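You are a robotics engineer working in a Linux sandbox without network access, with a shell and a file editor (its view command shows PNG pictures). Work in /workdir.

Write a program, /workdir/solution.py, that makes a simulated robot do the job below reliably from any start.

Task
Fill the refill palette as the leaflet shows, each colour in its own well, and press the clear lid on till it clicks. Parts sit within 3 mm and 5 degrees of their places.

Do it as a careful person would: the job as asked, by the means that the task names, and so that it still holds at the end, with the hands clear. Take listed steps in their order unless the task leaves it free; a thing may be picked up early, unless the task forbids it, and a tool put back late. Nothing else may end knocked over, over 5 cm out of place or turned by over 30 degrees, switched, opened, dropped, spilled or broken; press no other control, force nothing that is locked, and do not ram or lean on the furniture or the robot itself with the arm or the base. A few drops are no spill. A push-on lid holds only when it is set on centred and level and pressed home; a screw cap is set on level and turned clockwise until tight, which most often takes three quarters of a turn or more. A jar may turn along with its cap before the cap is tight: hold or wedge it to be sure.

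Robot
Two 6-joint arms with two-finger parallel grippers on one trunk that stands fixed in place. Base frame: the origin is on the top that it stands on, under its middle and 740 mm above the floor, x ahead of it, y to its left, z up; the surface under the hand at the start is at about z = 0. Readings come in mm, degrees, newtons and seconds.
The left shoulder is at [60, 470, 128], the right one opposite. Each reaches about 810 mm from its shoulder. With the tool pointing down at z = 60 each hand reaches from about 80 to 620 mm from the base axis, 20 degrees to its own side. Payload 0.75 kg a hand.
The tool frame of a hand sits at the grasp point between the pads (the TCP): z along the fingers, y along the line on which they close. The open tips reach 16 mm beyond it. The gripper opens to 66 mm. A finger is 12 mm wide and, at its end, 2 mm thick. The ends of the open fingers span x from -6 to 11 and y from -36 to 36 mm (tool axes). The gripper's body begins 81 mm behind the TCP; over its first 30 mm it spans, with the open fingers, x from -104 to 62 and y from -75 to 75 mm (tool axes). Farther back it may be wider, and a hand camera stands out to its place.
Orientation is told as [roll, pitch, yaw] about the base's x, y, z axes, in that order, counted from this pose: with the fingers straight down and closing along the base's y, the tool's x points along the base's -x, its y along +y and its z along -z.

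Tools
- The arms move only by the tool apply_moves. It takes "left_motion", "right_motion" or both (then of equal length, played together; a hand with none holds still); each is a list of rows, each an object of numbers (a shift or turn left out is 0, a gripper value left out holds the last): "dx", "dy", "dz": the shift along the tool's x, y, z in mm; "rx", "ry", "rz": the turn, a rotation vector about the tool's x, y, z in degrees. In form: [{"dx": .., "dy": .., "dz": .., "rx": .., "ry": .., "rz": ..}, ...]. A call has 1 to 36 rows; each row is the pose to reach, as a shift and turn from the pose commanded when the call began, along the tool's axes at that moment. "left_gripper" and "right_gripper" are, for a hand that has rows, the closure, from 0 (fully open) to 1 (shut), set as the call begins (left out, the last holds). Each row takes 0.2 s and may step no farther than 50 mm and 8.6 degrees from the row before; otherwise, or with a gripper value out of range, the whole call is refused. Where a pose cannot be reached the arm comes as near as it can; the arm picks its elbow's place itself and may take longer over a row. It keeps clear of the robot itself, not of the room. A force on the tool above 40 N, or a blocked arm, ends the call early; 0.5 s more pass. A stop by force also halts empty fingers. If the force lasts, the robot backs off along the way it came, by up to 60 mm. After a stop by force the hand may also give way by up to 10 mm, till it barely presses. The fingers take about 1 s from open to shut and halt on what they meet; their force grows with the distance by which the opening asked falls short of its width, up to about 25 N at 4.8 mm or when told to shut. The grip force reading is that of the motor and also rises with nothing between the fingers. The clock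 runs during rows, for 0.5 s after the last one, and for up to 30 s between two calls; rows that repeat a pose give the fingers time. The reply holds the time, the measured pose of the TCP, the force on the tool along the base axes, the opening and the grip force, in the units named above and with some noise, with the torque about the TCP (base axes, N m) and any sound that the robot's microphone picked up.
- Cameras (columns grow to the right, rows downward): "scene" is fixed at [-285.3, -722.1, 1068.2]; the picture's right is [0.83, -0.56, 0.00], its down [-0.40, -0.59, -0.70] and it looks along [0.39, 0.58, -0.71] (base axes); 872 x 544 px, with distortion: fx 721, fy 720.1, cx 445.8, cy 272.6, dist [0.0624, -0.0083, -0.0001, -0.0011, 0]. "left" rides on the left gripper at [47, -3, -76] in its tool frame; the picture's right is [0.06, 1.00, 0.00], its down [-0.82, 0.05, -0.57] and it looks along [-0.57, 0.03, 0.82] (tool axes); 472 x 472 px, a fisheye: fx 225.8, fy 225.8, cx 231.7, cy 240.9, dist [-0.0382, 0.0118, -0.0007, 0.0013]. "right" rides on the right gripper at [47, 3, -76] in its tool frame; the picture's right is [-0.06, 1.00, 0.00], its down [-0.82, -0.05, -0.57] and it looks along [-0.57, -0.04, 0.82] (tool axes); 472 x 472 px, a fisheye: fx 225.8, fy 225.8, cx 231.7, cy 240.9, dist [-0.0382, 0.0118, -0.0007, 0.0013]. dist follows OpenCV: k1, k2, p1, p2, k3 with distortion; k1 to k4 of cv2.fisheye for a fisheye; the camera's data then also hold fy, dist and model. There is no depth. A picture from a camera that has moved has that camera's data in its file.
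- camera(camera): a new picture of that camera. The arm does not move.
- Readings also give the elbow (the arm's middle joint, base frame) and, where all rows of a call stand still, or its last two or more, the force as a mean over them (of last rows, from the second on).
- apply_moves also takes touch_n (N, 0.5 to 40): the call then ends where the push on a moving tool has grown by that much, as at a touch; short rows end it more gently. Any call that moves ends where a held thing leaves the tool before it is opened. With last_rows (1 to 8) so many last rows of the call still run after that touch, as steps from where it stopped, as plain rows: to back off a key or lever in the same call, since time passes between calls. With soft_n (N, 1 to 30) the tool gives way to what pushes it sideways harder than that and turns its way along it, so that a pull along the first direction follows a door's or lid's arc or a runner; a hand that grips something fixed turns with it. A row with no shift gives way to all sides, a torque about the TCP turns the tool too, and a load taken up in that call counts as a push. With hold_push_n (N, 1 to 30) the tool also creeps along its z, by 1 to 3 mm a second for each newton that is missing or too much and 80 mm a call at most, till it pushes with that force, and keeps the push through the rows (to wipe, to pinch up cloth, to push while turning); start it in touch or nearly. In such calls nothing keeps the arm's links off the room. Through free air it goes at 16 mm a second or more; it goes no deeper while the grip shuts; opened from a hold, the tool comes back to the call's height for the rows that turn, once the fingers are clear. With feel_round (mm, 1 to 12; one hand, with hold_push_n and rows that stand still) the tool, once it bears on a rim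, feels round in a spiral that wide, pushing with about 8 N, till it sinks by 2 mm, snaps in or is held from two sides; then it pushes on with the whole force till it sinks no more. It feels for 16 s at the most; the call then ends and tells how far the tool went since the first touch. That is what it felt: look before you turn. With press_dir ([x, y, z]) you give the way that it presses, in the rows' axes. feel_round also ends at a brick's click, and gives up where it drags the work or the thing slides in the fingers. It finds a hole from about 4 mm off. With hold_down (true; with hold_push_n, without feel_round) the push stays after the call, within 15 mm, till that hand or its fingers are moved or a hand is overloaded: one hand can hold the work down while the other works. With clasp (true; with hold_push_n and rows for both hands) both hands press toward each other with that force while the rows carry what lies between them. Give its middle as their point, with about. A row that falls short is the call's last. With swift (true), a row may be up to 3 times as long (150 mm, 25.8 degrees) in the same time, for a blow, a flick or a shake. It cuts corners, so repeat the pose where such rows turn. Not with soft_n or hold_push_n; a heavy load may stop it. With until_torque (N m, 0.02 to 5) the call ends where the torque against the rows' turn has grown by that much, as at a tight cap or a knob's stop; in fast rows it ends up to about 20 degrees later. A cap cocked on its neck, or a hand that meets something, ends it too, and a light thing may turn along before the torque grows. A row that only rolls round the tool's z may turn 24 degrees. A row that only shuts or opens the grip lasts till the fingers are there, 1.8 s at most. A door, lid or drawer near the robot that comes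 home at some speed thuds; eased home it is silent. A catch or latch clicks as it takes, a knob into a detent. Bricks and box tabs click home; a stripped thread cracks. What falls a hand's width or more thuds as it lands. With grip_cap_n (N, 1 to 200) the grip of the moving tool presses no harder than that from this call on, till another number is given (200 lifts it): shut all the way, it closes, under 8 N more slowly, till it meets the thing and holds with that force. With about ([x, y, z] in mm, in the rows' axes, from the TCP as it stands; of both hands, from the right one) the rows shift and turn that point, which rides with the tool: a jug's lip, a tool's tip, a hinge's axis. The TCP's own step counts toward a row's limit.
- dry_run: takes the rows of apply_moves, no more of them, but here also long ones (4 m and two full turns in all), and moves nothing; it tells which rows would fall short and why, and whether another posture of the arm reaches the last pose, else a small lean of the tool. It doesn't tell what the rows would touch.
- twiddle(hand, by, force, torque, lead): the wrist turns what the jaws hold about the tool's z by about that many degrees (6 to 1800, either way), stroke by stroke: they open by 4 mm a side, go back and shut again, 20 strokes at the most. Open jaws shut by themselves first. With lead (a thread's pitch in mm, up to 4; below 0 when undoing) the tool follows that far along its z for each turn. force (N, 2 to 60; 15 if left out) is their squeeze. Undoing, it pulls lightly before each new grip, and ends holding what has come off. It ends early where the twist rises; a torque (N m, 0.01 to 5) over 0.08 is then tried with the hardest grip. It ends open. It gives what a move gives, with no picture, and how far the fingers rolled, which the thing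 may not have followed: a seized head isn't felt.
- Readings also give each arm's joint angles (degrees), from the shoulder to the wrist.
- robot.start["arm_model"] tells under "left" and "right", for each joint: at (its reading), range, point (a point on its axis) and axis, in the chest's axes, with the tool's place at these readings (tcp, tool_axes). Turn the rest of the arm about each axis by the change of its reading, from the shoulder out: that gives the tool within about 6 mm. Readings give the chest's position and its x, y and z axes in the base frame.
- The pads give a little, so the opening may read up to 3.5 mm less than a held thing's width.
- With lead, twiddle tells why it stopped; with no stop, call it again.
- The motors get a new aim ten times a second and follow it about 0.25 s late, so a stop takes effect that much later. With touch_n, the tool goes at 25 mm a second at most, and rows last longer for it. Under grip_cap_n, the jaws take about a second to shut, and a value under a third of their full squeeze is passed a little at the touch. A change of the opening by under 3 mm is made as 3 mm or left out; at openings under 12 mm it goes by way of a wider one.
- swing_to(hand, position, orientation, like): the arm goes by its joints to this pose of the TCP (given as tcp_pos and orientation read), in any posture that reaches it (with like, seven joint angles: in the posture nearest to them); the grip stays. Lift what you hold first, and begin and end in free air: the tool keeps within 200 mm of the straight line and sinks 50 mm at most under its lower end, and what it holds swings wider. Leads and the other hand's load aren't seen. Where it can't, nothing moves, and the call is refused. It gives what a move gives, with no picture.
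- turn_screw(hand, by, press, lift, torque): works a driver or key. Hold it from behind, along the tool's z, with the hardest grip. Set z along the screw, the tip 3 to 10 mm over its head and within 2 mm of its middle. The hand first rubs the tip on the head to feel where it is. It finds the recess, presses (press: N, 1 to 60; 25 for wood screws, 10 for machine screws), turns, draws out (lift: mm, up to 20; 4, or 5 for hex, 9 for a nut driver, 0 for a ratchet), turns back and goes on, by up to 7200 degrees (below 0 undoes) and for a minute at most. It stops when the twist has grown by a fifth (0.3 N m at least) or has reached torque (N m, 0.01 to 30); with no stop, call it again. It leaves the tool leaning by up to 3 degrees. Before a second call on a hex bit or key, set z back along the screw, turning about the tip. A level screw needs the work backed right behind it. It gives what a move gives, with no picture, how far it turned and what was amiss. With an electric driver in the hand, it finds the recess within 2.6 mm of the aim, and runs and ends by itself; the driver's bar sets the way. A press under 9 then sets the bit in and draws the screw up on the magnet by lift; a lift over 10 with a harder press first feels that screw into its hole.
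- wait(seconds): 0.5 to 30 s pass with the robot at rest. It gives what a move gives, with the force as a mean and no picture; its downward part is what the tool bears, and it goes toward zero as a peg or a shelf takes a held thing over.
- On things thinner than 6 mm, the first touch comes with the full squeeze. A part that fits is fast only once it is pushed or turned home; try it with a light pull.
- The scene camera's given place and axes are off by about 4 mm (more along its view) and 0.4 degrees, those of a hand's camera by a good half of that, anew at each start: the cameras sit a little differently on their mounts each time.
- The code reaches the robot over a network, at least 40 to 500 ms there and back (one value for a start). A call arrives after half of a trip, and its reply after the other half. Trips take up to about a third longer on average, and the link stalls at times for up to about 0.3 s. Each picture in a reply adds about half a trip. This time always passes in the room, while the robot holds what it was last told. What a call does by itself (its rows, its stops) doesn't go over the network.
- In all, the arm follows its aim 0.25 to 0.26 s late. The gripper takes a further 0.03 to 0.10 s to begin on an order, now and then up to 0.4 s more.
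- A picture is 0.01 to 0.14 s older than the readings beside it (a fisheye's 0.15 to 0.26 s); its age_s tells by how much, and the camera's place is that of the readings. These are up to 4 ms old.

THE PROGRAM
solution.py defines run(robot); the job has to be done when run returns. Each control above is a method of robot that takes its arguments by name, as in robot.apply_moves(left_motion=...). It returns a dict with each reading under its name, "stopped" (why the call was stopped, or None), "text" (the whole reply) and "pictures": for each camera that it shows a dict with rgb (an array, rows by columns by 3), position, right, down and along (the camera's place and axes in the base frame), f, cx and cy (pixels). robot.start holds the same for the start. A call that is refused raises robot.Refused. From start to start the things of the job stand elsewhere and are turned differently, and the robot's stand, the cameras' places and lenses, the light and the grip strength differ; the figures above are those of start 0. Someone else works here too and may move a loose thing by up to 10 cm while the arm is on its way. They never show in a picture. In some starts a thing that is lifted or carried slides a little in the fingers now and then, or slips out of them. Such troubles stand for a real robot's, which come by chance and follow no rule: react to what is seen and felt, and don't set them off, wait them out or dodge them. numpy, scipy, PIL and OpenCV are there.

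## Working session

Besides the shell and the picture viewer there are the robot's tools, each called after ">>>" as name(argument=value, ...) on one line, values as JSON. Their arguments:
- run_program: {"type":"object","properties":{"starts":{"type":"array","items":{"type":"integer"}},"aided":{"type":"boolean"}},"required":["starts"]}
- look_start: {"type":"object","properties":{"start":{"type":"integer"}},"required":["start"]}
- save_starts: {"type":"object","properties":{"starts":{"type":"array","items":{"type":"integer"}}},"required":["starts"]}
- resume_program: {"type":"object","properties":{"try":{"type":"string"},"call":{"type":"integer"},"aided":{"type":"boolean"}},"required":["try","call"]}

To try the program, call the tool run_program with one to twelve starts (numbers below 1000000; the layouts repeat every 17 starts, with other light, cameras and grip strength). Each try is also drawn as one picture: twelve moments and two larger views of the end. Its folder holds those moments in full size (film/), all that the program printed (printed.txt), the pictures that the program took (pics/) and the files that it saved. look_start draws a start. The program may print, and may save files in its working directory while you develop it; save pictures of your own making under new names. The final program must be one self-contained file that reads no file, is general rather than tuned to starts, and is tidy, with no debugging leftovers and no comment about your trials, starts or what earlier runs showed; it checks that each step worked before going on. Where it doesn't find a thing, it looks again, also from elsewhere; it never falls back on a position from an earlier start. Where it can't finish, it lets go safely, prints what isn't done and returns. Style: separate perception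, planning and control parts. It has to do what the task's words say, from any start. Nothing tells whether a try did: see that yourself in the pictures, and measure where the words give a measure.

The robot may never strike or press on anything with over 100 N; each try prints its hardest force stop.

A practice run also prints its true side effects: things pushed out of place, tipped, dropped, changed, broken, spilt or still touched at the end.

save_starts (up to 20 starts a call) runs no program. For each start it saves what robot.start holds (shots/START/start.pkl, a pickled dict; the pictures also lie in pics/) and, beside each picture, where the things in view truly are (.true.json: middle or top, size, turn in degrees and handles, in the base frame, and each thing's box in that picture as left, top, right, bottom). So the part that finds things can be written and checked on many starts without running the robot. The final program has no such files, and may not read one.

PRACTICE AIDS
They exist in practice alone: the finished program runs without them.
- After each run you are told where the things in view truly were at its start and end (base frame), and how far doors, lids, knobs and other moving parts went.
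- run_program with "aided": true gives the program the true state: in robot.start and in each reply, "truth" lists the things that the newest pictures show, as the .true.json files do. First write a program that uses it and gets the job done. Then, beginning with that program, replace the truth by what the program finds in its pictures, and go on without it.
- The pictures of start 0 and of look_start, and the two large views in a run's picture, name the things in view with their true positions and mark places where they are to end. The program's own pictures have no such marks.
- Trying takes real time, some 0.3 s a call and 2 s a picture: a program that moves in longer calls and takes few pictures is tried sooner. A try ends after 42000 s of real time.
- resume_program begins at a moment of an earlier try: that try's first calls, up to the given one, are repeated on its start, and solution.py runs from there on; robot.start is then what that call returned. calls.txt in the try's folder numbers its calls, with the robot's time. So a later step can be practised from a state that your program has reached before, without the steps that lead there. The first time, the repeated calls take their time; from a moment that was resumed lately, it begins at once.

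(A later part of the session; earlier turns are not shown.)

>>> run_program(starts=[0,3,6,7,9,11,13,14], aided=true)

```text
start 0: the program ran to its end; ended at 553 s after 347 calls; force stops 0; side effects: none; picture: runs/016_start0/film.png
truly, at the start (base frame, mm): refill palette middle [299.0, -2.0, 7.0], turned -6.0 degrees; cream eyeshadow refill middle [134.0, 176.0, 6.0], turned 171.0 degrees; gold eyeshadow refill middle [283.0, 213.0, 10.0], turned -90.0 degrees; brown eyeshadow refill middle [283.0, 357.0, 10.0], turned -90.0 degrees; teal eyeshadow refill middle [117.0, 225.0, 6.0], turned 18.0 degrees; purple eyeshadow refill middle [229.0, 357.0, 10.0], turned -90.0 degrees; black eyeshadow refill middle [283.0, 309.0, 10.0], turned -90.0 degrees; pink blusher refill middle [342.0, 245.0, 10.0], turned -86.0 degrees; orange blusher refill middle [342.0, 325.0, 10.0], turned -95.0 degrees; double-ended brush middle [93.0, -104.0, 6.0], turned 38.0 degrees; mini lip gloss middle [214.0, -268.0, 10.0], turned -84.0 degrees; clear palette lid middle [314.0, -208.0, 28.0], turned -89.0 degrees; palette leaflet middle [515.0, 60.0, 133.0], turned -90.0 degrees; lid tray middle [284.0, -208.0, 13.0], turned -89.0 degrees; blue eyeshadow refill middle [283.0, 261.0, 10.0], turned -90.0 degrees; green eyeshadow refill middle [229.0, 309.0, 10.0], turned -90.0 degrees
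truly, at the end (base frame, mm): refill palette middle [298.0, -1.0, 7.0], turned -6.0 degrees; cream eyeshadow refill middle [237.0, 42.0, 14.0], turned 45.0 degrees; gold eyeshadow refill middle [276.0, 38.0, 14.0], turned -95.0 degrees; brown eyeshadow refill middle [316.0, 34.0, 14.0], turned -136.0 degrees; teal eyeshadow refill middle [232.0, -1.0, 14.0], turned 132.0 degrees; purple eyeshadow refill middle [272.0, -5.0, 14.0], turned -96.0 degrees; black eyeshadow refill middle [312.0, -9.0, 14.0], turned 85.0 degrees; pink blusher refill middle [360.0, 29.0, 14.0], turned -6.0 degrees; orange blusher refill middle [356.0, -13.0, 14.0], turned -6.0 degrees; double-ended brush middle [262.0, -41.0, 16.0], turned 174.0 degrees; mini lip gloss middle [345.0, -50.0, 16.0], turned -6.0 degrees; clear palette lid middle [298.0, -1.0, 27.0], turned -6.0 degrees; blue plug middle [351.0, -536.0, 5.0], turned -90.0 degrees; lit mirror middle [475.0, -542.0, 105.0], turned -90.0 degrees; blue lead middle [246.0, -570.0, 2.0]; blue plug middle [349.0, -604.0, 5.0], turned -90.0 degrees
The palette is filled and its lid is on.
calls 348 pics 99 real 619 cpu 44

start 3: the program ran to its end; ended at 574 s after 362 calls; force stops 0; side effects: none; picture: runs/016_start3/film.png
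truly, at the start (base frame, mm): refill palette middle [301.0, 34.0, 7.0], turned 78.0 degrees; cream eyeshadow refill middle [134.0, 180.0, 6.0], turned 66.0 degrees; gold eyeshadow refill middle [283.0, 213.0, 10.0], turned -90.0 degrees; brown eyeshadow refill middle [283.0, 357.0, 10.0], turned -90.0 degrees; teal eyeshadow refill middle [98.0, 256.0, 6.0], turned -58.0 degrees; purple eyeshadow refill middle [229.0, 357.0, 10.0], turned -90.0 degrees; black eyeshadow refill middle [283.0, 309.0, 10.0], turned -90.0 degrees; pink blusher refill middle [342.0, 245.0, 10.0], turned -86.0 degrees; orange blusher refill middle [342.0, 325.0, 10.0], turned -95.0 degrees; double-ended brush middle [89.0, -180.0, 6.0], turned -115.0 degrees; mini lip gloss middle [138.0, -270.0, 6.0], turned 167.0 degrees; clear palette lid middle [315.0, -236.0, 28.0], turned -88.0 degrees; lit mirror middle [475.0, -542.0, 105.0], turned -90.0 degrees; blue plug middle [350.0, -536.0, 5.0], turned -90.0 degrees; purple pyjama top middle [528.0, -353.0, 44.0], its own corners (two of the hem, then the upper outer ends) [[622.0, -345.0, 4.0], [518.0, -371.0, 2.0], [609.0, -224.0, 12.0], [597.0, -412.0, 1.0]], the middle of its top edge [418.0, -321.0, 4.0], 12% lying open; blue plug middle [349.0, -604.0, 5.0], turned -90.0 degrees
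truly, at the end (base frame, mm): refill palette middle [301.0, 34.0, 7.0], turned 78.0 degrees; cream eyeshadow refill middle [252.0, -23.0, 14.0], turned 29.0 degrees; gold eyeshadow refill middle [261.0, 17.0, 14.0], turned -112.0 degrees; brown eyeshadow refill middle [269.0, 56.0, 14.0], turned -153.0 degrees; teal eyeshadow refill middle [294.0, -32.0, 14.0], turned 40.0 degrees; purple eyeshadow refill middle [303.0, 7.0, 14.0], turned -92.0 degrees; black eyeshadow refill middle [311.0, 47.0, 14.0], turned 48.0 degrees; pink blusher refill middle [279.0, 98.0, 14.0], turned -12.0 degrees; orange blusher refill middle [320.0, 90.0, 14.0], turned -102.0 degrees; double-ended brush middle [338.0, -6.0, 16.0], turned 78.0 degrees; mini lip gloss middle [355.0, 75.0, 16.0], turned 78.0 degrees; clear palette lid middle [301.0, 34.0, 27.0], turned -102.0 degrees; blue plug middle [350.0, -536.0, 5.0], turned -90.0 degrees; lit mirror middle [475.0, -542.0, 105.0], turned -90.0 degrees; blue plug middle [349.0, -604.0, 5.0], turned -90.0 degrees; blue lead middle [246.0, -570.0, 2.0]
Setback with the cream eyeshadow: it no longer lies where it was seen.
The palette is filled and its lid is on.
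calls 363 pics 95 real 609 cpu 33

start 6: the program ran to its end; ended at 603 s after 355 calls; force stops 0; side effects: none; picture: runs/016_start6/film.png
truly, at the start (base frame, mm): refill palette middle [294.0, 65.0, 7.0], turned -93.0 degrees; cream eyeshadow refill middle [69.0, 333.0, 6.0], turned -91.0 degrees; gold eyeshadow refill middle [283.0, 213.0, 10.0], turned -90.0 degrees; brown eyeshadow refill middle [283.0, 357.0, 10.0], turned -90.0 degrees; teal eyeshadow refill middle [145.0, 240.0, 6.0], turned 171.0 degrees; purple eyeshadow refill middle [229.0, 357.0, 10.0], turned -90.0 degrees; black eyeshadow refill middle [283.0, 309.0, 10.0], turned -90.0 degrees; pink blusher refill middle [342.0, 245.0, 10.0], turned -86.0 degrees; orange blusher refill middle [342.0, 325.0, 10.0], turned -95.0 degrees; double-ended brush middle [117.0, -79.0, 6.0], turned 30.0 degrees; mini lip gloss middle [190.0, -265.0, 10.0], turned 97.0 degrees; clear palette lid middle [310.0, -218.0, 28.0], turned -87.0 degrees; lit mirror middle [475.0, -542.0, 105.0], turned -90.0 degrees; blue plug middle [350.0, -536.0, 5.0], turned -90.0 degrees; purple pyjama top middle [528.0, -353.0, 44.0], its own corners (two of the hem, then the upper outer ends) [[622.0, -345.0, 4.0], [518.0, -371.0, 2.0], [609.0, -224.0, 12.0], [597.0, -412.0, 1.0]], the middle of its top edge [418.0, -321.0, 4.0], 12% lying open; blue plug middle [349.0, -604.0, 5.0], turned -90.0 degrees
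truly, at the end (base frame, mm): refill palette middle [294.0, 66.0, 7.0], turned -93.0 degrees; cream eyeshadow refill middle [69.0, 333.0, 6.0], turned -91.0 degrees; gold eyeshadow refill middle [331.0, 89.0, 14.0], turned -63.0 degrees; brown eyeshadow refill middle [329.0, 50.0, 14.0], turned -123.0 degrees; teal eyeshadow refill middle [289.0, 131.0, 14.0], turned -83.0 degrees; purple eyeshadow refill middle [288.0, 92.0, 14.0], turned -83.0 degrees; black eyeshadow refill middle [286.0, 52.0, 14.0], turned 57.0 degrees; pink blusher refill middle [326.0, 6.0, 14.0], turned -3.0 degrees; orange blusher refill middle [283.0, 8.0, 14.0], turned -93.0 degrees; double-ended brush middle [251.0, 100.0, 16.0], turned 88.0 degrees; mini lip gloss middle [247.0, 16.0, 16.0], turned 87.0 degrees; clear palette lid middle [310.0, -218.0, 28.0], turned -87.0 degrees; blue plug middle [350.0, -536.0, 5.0], turned -90.0 degrees; lit mirror middle [475.0, -542.0, 105.0], turned -90.0 degrees; blue lead middle [246.0, -570.0, 2.0]; blue plug middle [349.0, -604.0, 5.0], turned -90.0 degrees
Setback with the cream eyeshadow: the left arm fell short.
Setback with the cream eyeshadow: the left arm fell short.
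Setback with the cream eyeshadow: the left arm fell short.
Setback with the cream eyeshadow: the left arm fell short.
Setback with the cream eyeshadow: the left arm fell short.
Setback with the cream eyeshadow: the left arm fell short.
Setback with the cream eyeshadow: the left arm fell short.
Not done: the cream eyeshadow took too many attempts; so the lid is left off.
calls 356 pics 106 real 638 cpu 52

start 7: the program ran to its end; ended at 658 s after 357 calls; force stops 0; side effects: none; picture: runs/016_start7/film.png
truly, at the start (base frame, mm): refill palette middle [252.0, 48.0, 7.0], turned -109.0 degrees; cream eyeshadow refill middle [111.0, 329.0, 6.0], turned -127.0 degrees; gold eyeshadow refill middle [289.0, 214.0, 10.0], turned -89.0 degrees; brown eyeshadow refill middle [285.0, 358.0, 10.0], turned -89.0 degrees; teal eyeshadow refill middle [138.0, 224.0, 6.0], turned 41.0 degrees; purple eyeshadow refill middle [231.0, 357.0, 10.0], turned -89.0 degrees; black eyeshadow refill middle [286.0, 310.0, 10.0], turned -89.0 degrees; pink blusher refill middle [347.0, 248.0, 10.0], turned -85.0 degrees; orange blusher refill middle [345.0, 328.0, 10.0], turned -94.0 degrees; double-ended brush middle [208.0, -168.0, 10.0], turned -90.0 degrees; mini lip gloss middle [82.0, -193.0, 6.0], turned -166.0 degrees; clear palette lid middle [310.0, -210.0, 28.0], turned -90.0 degrees; palette leaflet middle [512.0, 76.0, 133.0], turned -89.0 degrees; lid tray middle [280.0, -210.0, 13.0], turned -90.0 degrees; blue eyeshadow refill middle [288.0, 262.0, 10.0], turned -89.0 degrees; refill tray middle [289.0, 286.0, 7.0], turned -89.0 degrees
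truly, at the end (base frame, mm): refill palette middle [252.0, 49.0, 7.0], turned -108.0 degrees; cream eyeshadow refill middle [306.0, 99.0, 14.0], turned -14.0 degrees; gold eyeshadow refill middle [294.0, 61.0, 14.0], turned -97.0 degrees; brown eyeshadow refill middle [281.0, 23.0, 14.0], turned -157.0 degrees; teal eyeshadow refill middle [266.0, 113.0, 14.0], turned 133.0 degrees; purple eyeshadow refill middle [253.0, 75.0, 14.0], turned -97.0 degrees; black eyeshadow refill middle [241.0, 36.0, 14.0], turned 43.0 degrees; pink blusher refill middle [268.0, -19.0, 14.0], turned -18.0 degrees; orange blusher refill middle [227.0, -5.0, 14.0], turned -108.0 degrees; double-ended brush middle [220.0, 92.0, 16.0], turned 72.0 degrees; mini lip gloss middle [194.0, 13.0, 16.0], turned -108.0 degrees; clear palette lid middle [252.0, 49.0, 27.0], turned -108.0 degrees; blue plug middle [351.0, -536.0, 5.0], turned -90.0 degrees; lit mirror middle [475.0, -542.0, 105.0], turned -90.0 degrees; blue plug middle [349.0, -604.0, 5.0], turned -90.0 degrees; blue lead middle [246.0, -570.0, 2.0]
The palette is filled and its lid is on.
calls 358 pics 101 real 706 cpu 38

start 9: the program ran to its end; ended at 877 s after 558 calls; force stops 0; side effects: none; picture: runs/016_start9/film.png
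truly, at the start (base frame, mm): refill palette middle [322.0, 46.0, 7.0], turned -94.0 degrees; cream eyeshadow refill middle [106.0, 183.0, 6.0], turned -63.0 degrees; gold eyeshadow refill middle [287.0, 211.0, 10.0], turned -93.0 degrees; brown eyeshadow refill middle [296.0, 355.0, 10.0], turned -93.0 degrees; teal eyeshadow refill middle [133.0, 270.0, 6.0], turned 167.0 degrees; purple eyeshadow refill middle [242.0, 358.0, 10.0], turned -93.0 degrees; black eyeshadow refill middle [293.0, 307.0, 10.0], turned -93.0 degrees; pink blusher refill middle [348.0, 240.0, 10.0], turned -89.0 degrees; orange blusher refill middle [353.0, 320.0, 10.0], turned -98.0 degrees; double-ended brush middle [102.0, -152.0, 6.0], turned 143.0 degrees; mini lip gloss middle [208.0, -268.0, 10.0], turned -85.0 degrees; clear palette lid middle [310.0, -210.0, 28.0], turned -90.0 degrees; palette leaflet middle [515.0, 60.0, 133.0], turned -90.0 degrees; lid tray middle [280.0, -210.0, 13.0], turned -90.0 degrees; blue eyeshadow refill middle [290.0, 259.0, 10.0], turned -93.0 degrees; refill tray middle [294.0, 283.0, 7.0], turned -93.0 degrees
truly, at the end (base frame, mm): refill palette middle [320.0, 45.0, 7.0], turned -94.0 degrees; cream eyeshadow refill middle [361.0, 108.0, 14.0], turned -17.0 degrees; gold eyeshadow refill middle [358.0, 68.0, 14.0], turned -87.0 degrees; brown eyeshadow refill middle [356.0, 28.0, 14.0], turned -146.0 degrees; teal eyeshadow refill middle [318.0, 111.0, 14.0], turned -87.0 degrees; purple eyeshadow refill middle [315.0, 71.0, 14.0], turned -87.0 degrees; black eyeshadow refill middle [312.0, 31.0, 14.0], turned 53.0 degrees; pink blusher refill middle [352.0, -16.0, 14.0], turned -94.0 degrees; orange blusher refill middle [309.0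, -13.0, 14.0], turned 176.0 degrees; double-ended brush middle [279.0, 80.0, 16.0], turned 86.0 degrees; mini lip gloss middle [272.0, -4.0, 16.0], turned -94.0 degrees; clear palette lid middle [320.0, 45.0, 27.0], turned 86.0 degrees; blue plug middle [350.0, -536.0, 5.0], turned -90.0 degrees; lit mirror middle [475.0, -542.0, 105.0], turned -90.0 degrees; blue lead middle [246.0, -570.0, 2.0]; blue plug middle [349.0, -604.0, 5.0], turned -90.0 degrees
Setback with the cream eyeshadow: it no longer lies where it was seen.
Setback with the cream eyeshadow: it no longer lies where it was seen.
Setback with the cream eyeshadow: it no longer lies where it was seen.
Setback with the cream eyeshadow: it no longer lies where it was seen.
Setback with the cream eyeshadow: it no longer lies where it was seen.
Setback with the orange blusher: it doesn't go in.
The palette is filled and its lid is on.
calls 559 pics 158 real 926 cpu 52

start 11: the program ran to its end; ended at 616 s after 434 calls; force stops 0; side effects: none; picture: runs/016_start11/film.png
truly, at the start (base frame, mm): refill palette middle [279.0, 51.0, 7.0], turned 78.0 degrees; cream eyeshadow refill middle [63.0, 256.0, 6.0], turned -71.0 degrees; gold eyeshadow refill middle [283.0, 213.0, 10.0], turned -90.0 degrees; brown eyeshadow refill middle [283.0, 357.0, 10.0], turned -90.0 degrees; teal eyeshadow refill middle [107.0, 145.0, 6.0], turned 14.0 degrees; purple eyeshadow refill middle [229.0, 357.0, 10.0], turned -90.0 degrees; black eyeshadow refill middle [283.0, 309.0, 10.0], turned -90.0 degrees; pink blusher refill middle [342.0, 245.0, 10.0], turned -86.0 degrees; orange blusher refill middle [342.0, 325.0, 10.0], turned -95.0 degrees; double-ended brush middle [105.0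, -86.0, 6.0], turned 79.0 degrees; mini lip gloss middle [110.0, -204.0, 6.0], turned 104.0 degrees; clear palette lid middle [310.0, -210.0, 28.0], turned -90.0 degrees; lit mirror middle [475.0, -542.0, 105.0], turned -90.0 degrees; blue plug middle [350.0, -536.0, 5.0], turned -90.0 degrees; purple pyjama top middle [528.0, -353.0, 44.0], its own corners (two of the hem, then the upper outer ends) [[622.0, -345.0, 4.0], [518.0, -371.0, 2.0], [609.0, -224.0, 12.0], [597.0, -412.0, 1.0]], the middle of its top edge [418.0, -321.0, 4.0], 12% lying open; blue plug middle [349.0, -604.0, 5.0], turned -90.0 degrees
truly, at the end (base frame, mm): refill palette middle [279.0, 51.0, 7.0], turned 78.0 degrees; cream eyeshadow refill middle [231.0, -5.0, 14.0], turned -113.0 degrees; gold eyeshadow refill middle [239.0, 35.0, 14.0], turned -113.0 degrees; brown eyeshadow refill middle [248.0, 73.0, 14.0], turned -152.0 degrees; teal eyeshadow refill middle [272.0, -14.0, 14.0], turned 110.0 degrees; purple eyeshadow refill middle [281.0, 25.0, 14.0], turned -93.0 degrees; black eyeshadow refill middle [289.0, 64.0, 14.0], turned 87.0 degrees; pink blusher refill middle [257.0, 117.0, 14.0], turned -103.0 degrees; orange blusher refill middle [299.0, 107.0, 14.0], turned -102.0 degrees; double-ended brush middle [315.0, 11.0, 16.0], turned -103.0 degrees; mini lip gloss middle [333.0, 93.0, 16.0], turned -103.0 degrees; clear palette lid middle [279.0, 51.0, 27.0], turned -102.0 degrees; blue plug middle [350.0, -536.0, 5.0], turned -90.0 degrees; lit mirror middle [475.0, -542.0, 105.0], turned -90.0 degrees; blue plug middle [349.0, -604.0, 5.0], turned -90.0 degrees; blue lead middle [246.0, -570.0, 2.0]
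The palette is filled and its lid is on.
calls 435 pics 103 real 696 cpu 31

start 13: the program ran to its end; ended at 683 s after 406 calls; force stops 0; side effects: none; picture: runs/016_start13/film.png
truly, at the start (base frame, mm): refill palette middle [242.0, 88.0, 7.0], turned 174.0 degrees; cream eyeshadow refill middle [231.0, 260.0, 10.0], turned 105.0 degrees; gold eyeshadow refill middle [283.0, 263.0, 10.0], turned -90.0 degrees; brown eyeshadow refill middle [283.0, 407.0, 10.0], turned -90.0 degrees; teal eyeshadow refill middle [122.0, 305.0, 6.0], turned -87.0 degrees; purple eyeshadow refill middle [229.0, 407.0, 10.0], turned -90.0 degrees; black eyeshadow refill middle [283.0, 359.0, 10.0], turned -90.0 degrees; pink blusher refill middle [342.0, 295.0, 10.0], turned -86.0 degrees; orange blusher refill middle [342.0, 375.0, 10.0], turned -95.0 degrees; double-ended brush middle [221.0, -141.0, 10.0], turned 94.0 degrees; mini lip gloss middle [122.0, -107.0, 6.0], turned -93.0 degrees; clear palette lid middle [310.0, -160.0, 28.0], turned -90.0 degrees; lid tray middle [280.0, -160.0, 13.0], turned -90.0 degrees; palette leaflet middle [517.0, 121.0, 133.0], turned -90.0 degrees; blue eyeshadow refill middle [283.0, 311.0, 10.0], turned -90.0 degrees; refill tray middle [285.0, 335.0, 7.0], turned -90.0 degrees
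truly, at the end (base frame, mm): refill palette middle [242.0, 86.0, 7.0], turned 175.0 degrees; cream eyeshadow refill middle [303.0, 44.0, 14.0], turned 142.0 degrees; gold eyeshadow refill middle [263.0, 48.0, 14.0], turned -55.0 degrees; brown eyeshadow refill middle [224.0, 52.0, 14.0], turned -134.0 degrees; teal eyeshadow refill middle [307.0, 87.0, 14.0], turned 8.0 degrees; purple eyeshadow refill middle [267.0, 91.0, 14.0], turned -74.0 degrees; black eyeshadow refill middle [228.0, 94.0, 14.0], turned 46.0 degrees; pink blusher refill middle [180.0, 56.0, 14.0], turned -95.0 degrees; orange blusher refill middle [183.0, 99.0, 14.0], turned -5.0 degrees; double-ended brush middle [277.0, 128.0, 16.0], turned 175.0 degrees; mini lip gloss middle [194.0, 135.0, 16.0], turned 175.0 degrees; clear palette lid middle [242.0, 86.0, 27.0], turned -5.0 degrees; blue plug middle [351.0, -486.0, 5.0], turned -90.0 degrees; lit mirror middle [475.0, -492.0, 105.0], turned -90.0 degrees; blue plug middle [349.0, -554.0, 5.0], turned -90.0 degrees; blue lead middle [246.0, -520.0, 2.0]
The palette is filled and its lid is on.
calls 407 pics 103 real 751 cpu 40

start 14: the program ran to its end; ended at 779 s after 595 calls; force stops 0; side effects: none; picture: runs/016_start14/film.png
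truly, at the start (base frame, mm): refill palette middle [292.0, 27.0, 7.0], turned -92.0 degrees; cream eyeshadow refill middle [84.0, 281.0, 6.0], turned -135.0 degrees; gold eyeshadow refill middle [283.0, 213.0, 10.0], turned -90.0 degrees; brown eyeshadow refill middle [283.0, 357.0, 10.0], turned -90.0 degrees; teal eyeshadow refill middle [131.0, 229.0, 6.0], turned 124.0 degrees; purple eyeshadow refill middle [229.0, 357.0, 10.0], turned -90.0 degrees; black eyeshadow refill middle [283.0, 309.0, 10.0], turned -90.0 degrees; pink blusher refill middle [342.0, 245.0, 10.0], turned -86.0 degrees; orange blusher refill middle [342.0, 325.0, 10.0], turned -95.0 degrees; double-ended brush middle [214.0, -226.0, 10.0], turned -104.0 degrees; mini lip gloss middle [67.0, -115.0, 6.0], turned -94.0 degrees; clear palette lid middle [318.0, -209.0, 28.0], turned -88.0 degrees; palette leaflet middle [515.0, 60.0, 133.0], turned -90.0 degrees; blue eyeshadow refill middle [283.0, 261.0, 10.0], turned -90.0 degrees; refill tray middle [285.0, 285.0, 7.0], turned -90.0 degrees; green eyeshadow refill middle [229.0, 309.0, 10.0], turned -90.0 degrees
truly, at the end (base frame, mm): refill palette middle [291.0, 31.0, 7.0], turned -92.0 degrees; cream eyeshadow refill middle [329.0, 94.0, 14.0], turned -8.0 degrees; gold eyeshadow refill middle [327.0, 54.0, 14.0], turned -82.0 degrees; brown eyeshadow refill middle [327.0, 14.0, 14.0], turned -142.0 degrees; teal eyeshadow refill middle [286.0, 96.0, 14.0], turned -129.0 degrees; purple eyeshadow refill middle [285.0, 55.0, 14.0], turned -83.0 degrees; black eyeshadow refill middle [284.0, 15.0, 14.0], turned 57.0 degrees; pink blusher refill middle [326.0, -30.0, 14.0], turned -2.0 degrees; orange blusher refill middle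 [283.0, -29.0, 14.0], turned -92.0 degrees; double-ended brush middle [248.0, 63.0, 16.0], turned -92.0 degrees; mini lip gloss middle [245.0, -20.0, 16.0], turned 89.0 degrees; clear palette lid middle [291.0, 31.0, 27.0], turned -92.0 degrees; blue plug middle [351.0, -536.0, 5.0], turned -90.0 degrees; lit mirror middle [475.0, -542.0, 105.0], turned -90.0 degrees; blue plug middle [349.0, -604.0, 5.0], turned -90.0 degrees; blue lead middle [246.0, -570.0, 2.0]
Setback with the purple eyeshadow: it doesn't go in.
Setback with the pink blusher: it doesn't lie flat in its well.
Setback with the pink blusher: it doesn't lie flat in its well.
Setback with the pink blusher: it doesn't lie flat in its well.
The palette is filled and its lid is on.
calls 596 pics 144 real 902 cpu 39
```

```bash
cd /workdir; ls; ls runs | tail -20; wc -l src/*; cat dev/build.sh; cat src/p0*; cat src/p1*
```

```text
dev
pics
runs
shots
solution.py
src
start0
tmp
012_start5
012_start7
013_start1
013_start12
013_start5
013_start8
014_start1
014_start12
014_start5
014_start8
015_start0
015_start1
016_start0
016_start11
016_start13
016_start14
016_start3
016_start6
016_start7
016_start9
  100 src/p0_geometry.py
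  215 src/p1_shapes.py
  202 src/p2_views.py
  279 src/p3_finding.py
  113 src/p4_arm_model.py
  282 src/p5_planning.py
  179 src/p6_control.py
  435 src/p7_job.py
 1805 total
#!/bin/bash
# build.sh [extra files...]: practice build; build.sh final: the plain program
cd /workdir
if [ "$1" = final ]; then python3 - <<'P'
import glob
open('solution.py','w').write('\n\n\n'.join(open(f).read().strip('\n') for f in sorted(glob.glob('src/p*.py')))+'\n')
P
else for f in src/p*.py "$@" dev/wrap.py; do cat $f; echo; echo; done > solution.py; fi
python3 -c "import ast;ast.parse(open('solution.py').read())"; wc -l solution.py
"""Fill the refill palette as its leaflet shows and press the clear lid on.

Parts: geometry and the shapes of the things, perception, planning, control, and the job itself.
Lengths are in mm and angles in degrees; poses are 4 x 4 matrices.
"""
import copy
from dataclasses import dataclass

import cv2
import numpy as np
from scipy.optimize import least_squares, linear_sum_assignment
from scipy.spatial.transform import Rotation

# ======================================================================================
# Geometry
# ======================================================================================

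TOOL_DOWN = np.diag([-1.0, 1.0, -1.0])


def pose(position=(0.0, 0.0, 0.0), rotation=np.eye(3)):
    matrix = np.eye(4)
    matrix[:3, :3] = rotation
    matrix[:3, 3] = position
    return matrix


def turn(rotvec):
    return cv2.Rodrigues(np.radians(np.asarray(rotvec, float)))[0]


def turn_vector(rotation):
    return Rotation.from_matrix(rotation).as_rotvec(degrees=True)


def from_vector(v):
    return pose(v[:3], turn(v[3:]))


def to_vector(matrix):
    return np.r_[matrix[:3, 3], turn_vector(matrix[:3, :3])]


def invert(matrix):
    return pose(-matrix[:3, :3].T @ matrix[:3, 3], matrix[:3, :3].T)


def apply(matrix, points):
    return np.asarray(points, float) @ matrix[:3, :3].T + matrix[:3, 3]


def flat_pose(x, y, z=0.0, yaw=0.0):
    return pose((x, y, z), turn((0.0, 0.0, yaw)))


def down_pose(x, y, z, yaw):
    """Tool pose with the fingers straight down."""
    return pose((x, y, z), turn((0.0, 0.0, yaw)) @ TOOL_DOWN)


def raised(matrix, height):
    return pose((0.0, 0.0, height)) @ matrix


def levelled(matrix, z):
    return flat_pose(*matrix[:2, 3], z, yaw_of(matrix))


def yaw_of(matrix):
    return float(np.degrees(np.arctan2(-matrix[0, 1], matrix[1, 1])))


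def tilt_of(matrix):
    return float(np.degrees(np.arccos(min(1.0, abs(matrix[2, 2])))))


def wrap(angle, period=360.0):
    return (angle + period / 2) % period - period / 2


def unit(vectors):
    return vectors / (np.linalg.norm(vectors, axis=-1, keepdims=True) + 1e-12)


def pose_change(after, before):
    """Shift of the origin and turn, both along the base axes."""
    return np.r_[after[:3, 3] - before[:3, 3], turn_vector(after[:3, :3] @ before[:3, :3].T)]


def is_near(first, second, distance, angle):
    """Whether two poses agree, but for their height."""
    change = pose_change(first, second)
    return np.hypot(*change[:2]) < distance and np.linalg.norm(change[3:]) < angle


def nearest_rotation(columns):
    u, _, vt = np.linalg.svd(np.array(columns, float).T)
    return u @ vt


# ======================================================================================
# Shapes of the things. A thing's frame lies in the middle of its underside, x along its length.
# ======================================================================================


@dataclass(frozen=True)
class Shape:
    half: tuple        # half length and half width
    height: float
    period: float      # turn after which it looks the same; 0 if it is round
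    face: tuple        # half length and half width of the coloured top
    face_depth: float  # how far the colour reaches down the long sides
    grip_width: float
    grip_depth: float  # how far the fingertips reach down it
    seat_depth: float  # how far it sinks below the palette's top


@dataclass(frozen=True)
class Well:
    shape: Shape
    x: float
    y: float


@dataclass(frozen=True)
class Kind:
    name: str
    shape: Shape
    colours: tuple     # as shares of the table's red, green and blue; several where it shines


ROUND_PAN = Shape((13.0, 13.0), 13.0, 0.0, (12.0, 12.0), 0.5, 26.0, 6.0, 6.0)
SQUARE_PAN = Shape((16.0, 16.0), 13.0, 90.0, (15.0, 15.0), 0.5, 32.0, 6.0, 6.0)
BRUSH = Shape((48.0, 6.0), 12.0, 180.0, (24.4, 5.7), 12.0, 12.0, 6.0, 4.0)
GLOSS = Shape((27.0, 6.0), 12.0, 180.0, (18.5, 5.5), 12.0, 12.0, 6.0, 4.0)
LID = Shape((89.0, 62.0), 39.0, 180.0, (11.0, 11.0), 10.0, 22.5, 16.0, 6.0)

REFILLS = (
    Kind("cream eyeshadow", ROUND_PAN, ((1.15, 1.22, 1.33),)),
    Kind("gold eyeshadow", ROUND_PAN, ((1.0, 0.86, 0.37),)),
    Kind("brown eyeshadow", ROUND_PAN, ((0.55, 0.385, 0.34),)),
    Kind("teal eyeshadow", ROUND_PAN, ((0.21, 0.71, 0.9),)),
    Kind("purple eyeshadow", ROUND_PAN, ((0.55, 0.36, 1.05),)),
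    Kind("black eyeshadow", ROUND_PAN, ((0.255, 0.28, 0.36),)),
    Kind("blue eyeshadow", ROUND_PAN, ((0.3, 0.53, 1.37),)),
    Kind("green eyeshadow", ROUND_PAN, ((0.48, 0.88, 0.45),)),
    Kind("pink blusher", SQUARE_PAN, ((1.21, 0.68, 1.17),)),
    Kind("orange blusher", SQUARE_PAN, ((1.2, 0.78, 0.5),)),
    Kind("brush", BRUSH, ((1.1, 0.9, 1.18), (1.16, 1.1, 1.38))),
    Kind("lip gloss", GLOSS, ((0.88, 0.22, 0.34), (0.7, 0.1, 0.18), (0.95, 0.42, 0.56), (1.05, 0.65, 0.84))),
)
CLEAR_LID = Kind("clear lid", LID, ((0.8, 0.7, 0.42), (1.0, 0.96, 0.7), (1.2, 1.3, 1.05), (1.2, 1.4, 1.4), (1.2, 1.45, 1.8)))

PALETTE_HALF = (90.0, 63.0)
INSERT_HALF = (85.0, 58.0)
LEDGE_HEIGHT = 8.0
PALETTE_HEIGHT = 14.0
WELL_PLAY = 1.5
WELLS = ([Well(ROUND_PAN, x, y) for y in (36.0, -7.0) for x in (-65.0, -25.0, 15.0)]
         + [Well(SQUARE_PAN, 59.0, 36.0), Well(SQUARE_PAN, 59.0, -7.0),
            Well(BRUSH, -31.0, -44.0), Well(GLOSS, 52.0, -44.0)])
LID_WELL = Well(LID, 0.0, 0.0)
LID_INSIDE_HALF = (86.0, 59.0)
LID_LINE_HEIGHT = 3.0
LID_DEPTH = 17.0           # without its knob
LID_REST = 8.0             # height at which it lies on its tray
TRAY_FLOOR = 4.0

# The leaflet's frame lies in the middle of its lower edge, with y up the page and z towards the reader.
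LEAFLET_HALF = (210.0, 152.5)
LEAFLET_SLOPE = 60.0
DIAGRAM_CENTRE = (134.0, 64.7, 0.0)     # of the view from above
DIAGRAM_SCALE = 0.688

FULL_OPENING = 66.0
FINGERTIP = np.array([3.0, 0.0, 17.4])
# Seen from the hand's camera, with y counted outward from the finger's inner face.
FINGER_SILHOUETTE = np.array([[14.04, 13.48, -10.0], [8.35, 2.38, 17.37], [7.5, 0.0, 17.37],
                              [-1.25, 0.0, 17.37], [-14.9, 3.78, -20.0]])
FINGER_COVER = np.array([[10.0, -0.7, 18.3], [-2.5, -0.7, 18.3], [-26.0, 4.5, -45.0], [-26.0, 4.5, -70.0],
                         [-10.0, 70.0, -70.0], [19.0, 70.0, -35.0], [19.0, 25.0, -25.0], [15.5, 13.0, -10.0]])


@dataclass(frozen=True)
class Mark:
    """How an edge shows, going outward: as a step or a thin line towards a colour, or as the end of a face."""
    style: str
    cue: tuple
    least: float


WELL_RIM = Mark("step", (0.33, 0.33, 0.33), 0.012)
INSERT_SIDE = Mark("step", (1.0, 0.0, 0.0), 0.02)
BASE_SIDE = Mark("step", (-0.6, 0.0, 1.0), 0.012)
FINGER_SIDE = Mark("step", (0.33, 0.33, 0.33), 0.04)
LID_WALL = Mark("step", (-0.33, -0.33, -0.33), 0.008)
GOLD_LINE = Mark("line", (0.8, 0.0, -1.0), 0.008)
GOLD_BAND = Mark("step", (-0.3, 1.0, -0.7), 0.015)
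PAPER_END = Mark("step", (0.0, 0.0, -1.0), 0.03)
PRINT_END = Mark("step", (0.0, 0.0, 1.0), 0.1)
FACE_END = Mark("face", (), 0.012)


@dataclass
class Edges:
    """Points on edges that run anticlockwise round a face."""
    points: np.ndarray
    tangents: np.ndarray
    mark: Mark

    def only(self, keep):
        return Edges(self.points[keep], self.tangents[keep], self.mark)

    def moved(self, placed):
        return Edges(apply(placed, self.points), self.tangents @ placed[:3, :3].T, self.mark)

    def facing(self, eye):
        """How far the eye is outside each edge."""
        return np.sum((eye - self.points) * np.cross(self.tangents, (0.0, 0.0, 1.0)), axis=1)

    def dropped(self, eye, depth):
        """The silhouette of a block: where a side is in view, its lower edge bounds it."""
        points = self.points.copy()
        points[self.facing(eye) > 0, 2] -= depth
        return Edges(points, self.tangents, self.mark)


def box_corners(centre, half):
    return np.array(centre) + np.array([[-1, -1, 0], [1, -1, 0], [1, 1, 0], [-1, 1, 0]]) * (*half, 0.0)


def outline(shape):
    """Corners of a box a little larger than the thing."""
    return np.vstack([box_corners((0.0, 0.0, z), np.add(shape.half, 1.5)) for z in (0.0, shape.height)])


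def nearest_alike(placed, other, shape):
    """The pose, turned so that the thing looks the same and lies most nearly like the other pose."""
    off = wrap(yaw_of(other) - yaw_of(placed))
    return placed @ flat_pose(0.0, 0.0, 0.0, off - wrap(off, shape.period) if shape.period else off)


def line_edges(first, last, mark, spacing, margin):
    length = np.linalg.norm(last - first)
    along = np.linspace(margin, length - margin, max(2, int((length - 2 * margin) / spacing) + 1))
    tangents = np.tile((last - first) / length, (len(along), 1))
    return Edges(first + tangents * along[:, None], tangents, mark)


def box_edges(centre, half, mark, spacing, margin):
    """The four sides of a rectangle, beginning with a short one."""
    corners = box_corners(centre, half)
    return [line_edges(corners[i - 1], corners[i], mark, spacing, margin) for i in range(4)]


def circle_edges(centre, radius, mark, count):
    angles = (np.arange(count) + 0.5) * 2 * np.pi / count
    outward = np.stack([np.cos(angles), np.sin(angles), np.zeros(count)], axis=1)
    return [Edges(np.array(centre) + radius * outward, np.cross((0.0, 0.0, 1.0), outward), mark)]


def face_edges(eye, shape, spacing=1.5):
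    centre = (0.0, 0.0, shape.height)
    if not shape.period:
        rim, = circle_edges(centre, shape.face[0], FACE_END, int(6 * shape.face[0] / spacing))
        return [rim.dropped(eye, shape.face_depth)]
    end_mark = FACE_END if shape is SQUARE_PAN else GOLD_BAND
    ends = box_edges(centre, shape.face, end_mark, spacing * shape.face[1] / shape.face[0], 1.5)[::2]
    sides = box_edges(centre, shape.face, FACE_END, spacing, 1.5)[1::2]
    return ends + [side.dropped(eye, shape.face_depth) for side in sides]


def well_edges(well):
    centre, half = (well.x, well.y, PALETTE_HEIGHT), np.add(well.shape.half, WELL_PLAY)
    if not well.shape.period:
        return circle_edges(centre, half[0], WELL_RIM, 24)
    return box_edges(centre, half, WELL_RIM, 4.0, 3.0)


def insert_edges(eye):
    sides = box_edges((0.0, 0.0, PALETTE_HEIGHT), INSERT_HALF, INSERT_SIDE, 4.0, 4.0)
    return [side.dropped(eye, PALETTE_HEIGHT - LEDGE_HEIGHT) for side in sides]


def palette_edges(eye, empty_wells, seated):
    """The palette's outline, its empty wells, and the (shape, pose) of the parts in the others."""
    edges = insert_edges(eye)
    for side in box_edges((0.0, 0.0, LEDGE_HEIGHT), PALETTE_HALF, BASE_SIDE, 4.0, 4.0):
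        hidden_width = -side.facing(eye)[0] * (PALETTE_HEIGHT - LEDGE_HEIGHT) / max(eye[2] - PALETTE_HEIGHT, 1.0)
        if hidden_width < PALETTE_HALF[0] - INSERT_HALF[0] - 1.5:
            edges.append(side.dropped(eye, LEDGE_HEIGHT))
    for well in empty_wells:
        edges += well_edges(well)
    for shape, placed in seated:
        edges += [side.moved(placed) for side in face_edges(apply(invert(placed), eye), shape, 4.0)]
    return edges


def lid_edges():
    return (box_edges((0.0, 0.0, LID_LINE_HEIGHT), LID.half, GOLD_LINE, 3.0, 4.0)
            + box_edges((0.0, 0.0, 0.0), LID_INSIDE_HALF, LID_WALL, 3.0, 4.0))


def leaflet_edges(margin=0.0):
    return box_edges((0.0, LEAFLET_HALF[1], 0.0), np.add(LEAFLET_HALF, margin), PAPER_END, 15.0, 15.0 + margin)


def finger_edges(opening):
    corners = FINGER_SILHOUETTE + (0.0, opening / 2, 0.0)
    mirrored = corners * (1, -1, 1)
    lines = []
    for first, last, spacing, margin in ((0, 1, 1.9, 4.5), (2, 3, 0.85, 1.3), (3, 4, 2.1, 6.0)):
        lines.append(line_edges(corners[first], corners[last], FINGER_SIDE, spacing, margin))
        lines.append(line_edges(mirrored[last], mirrored[first], FINGER_SIDE, spacing, margin))
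    return lines
```

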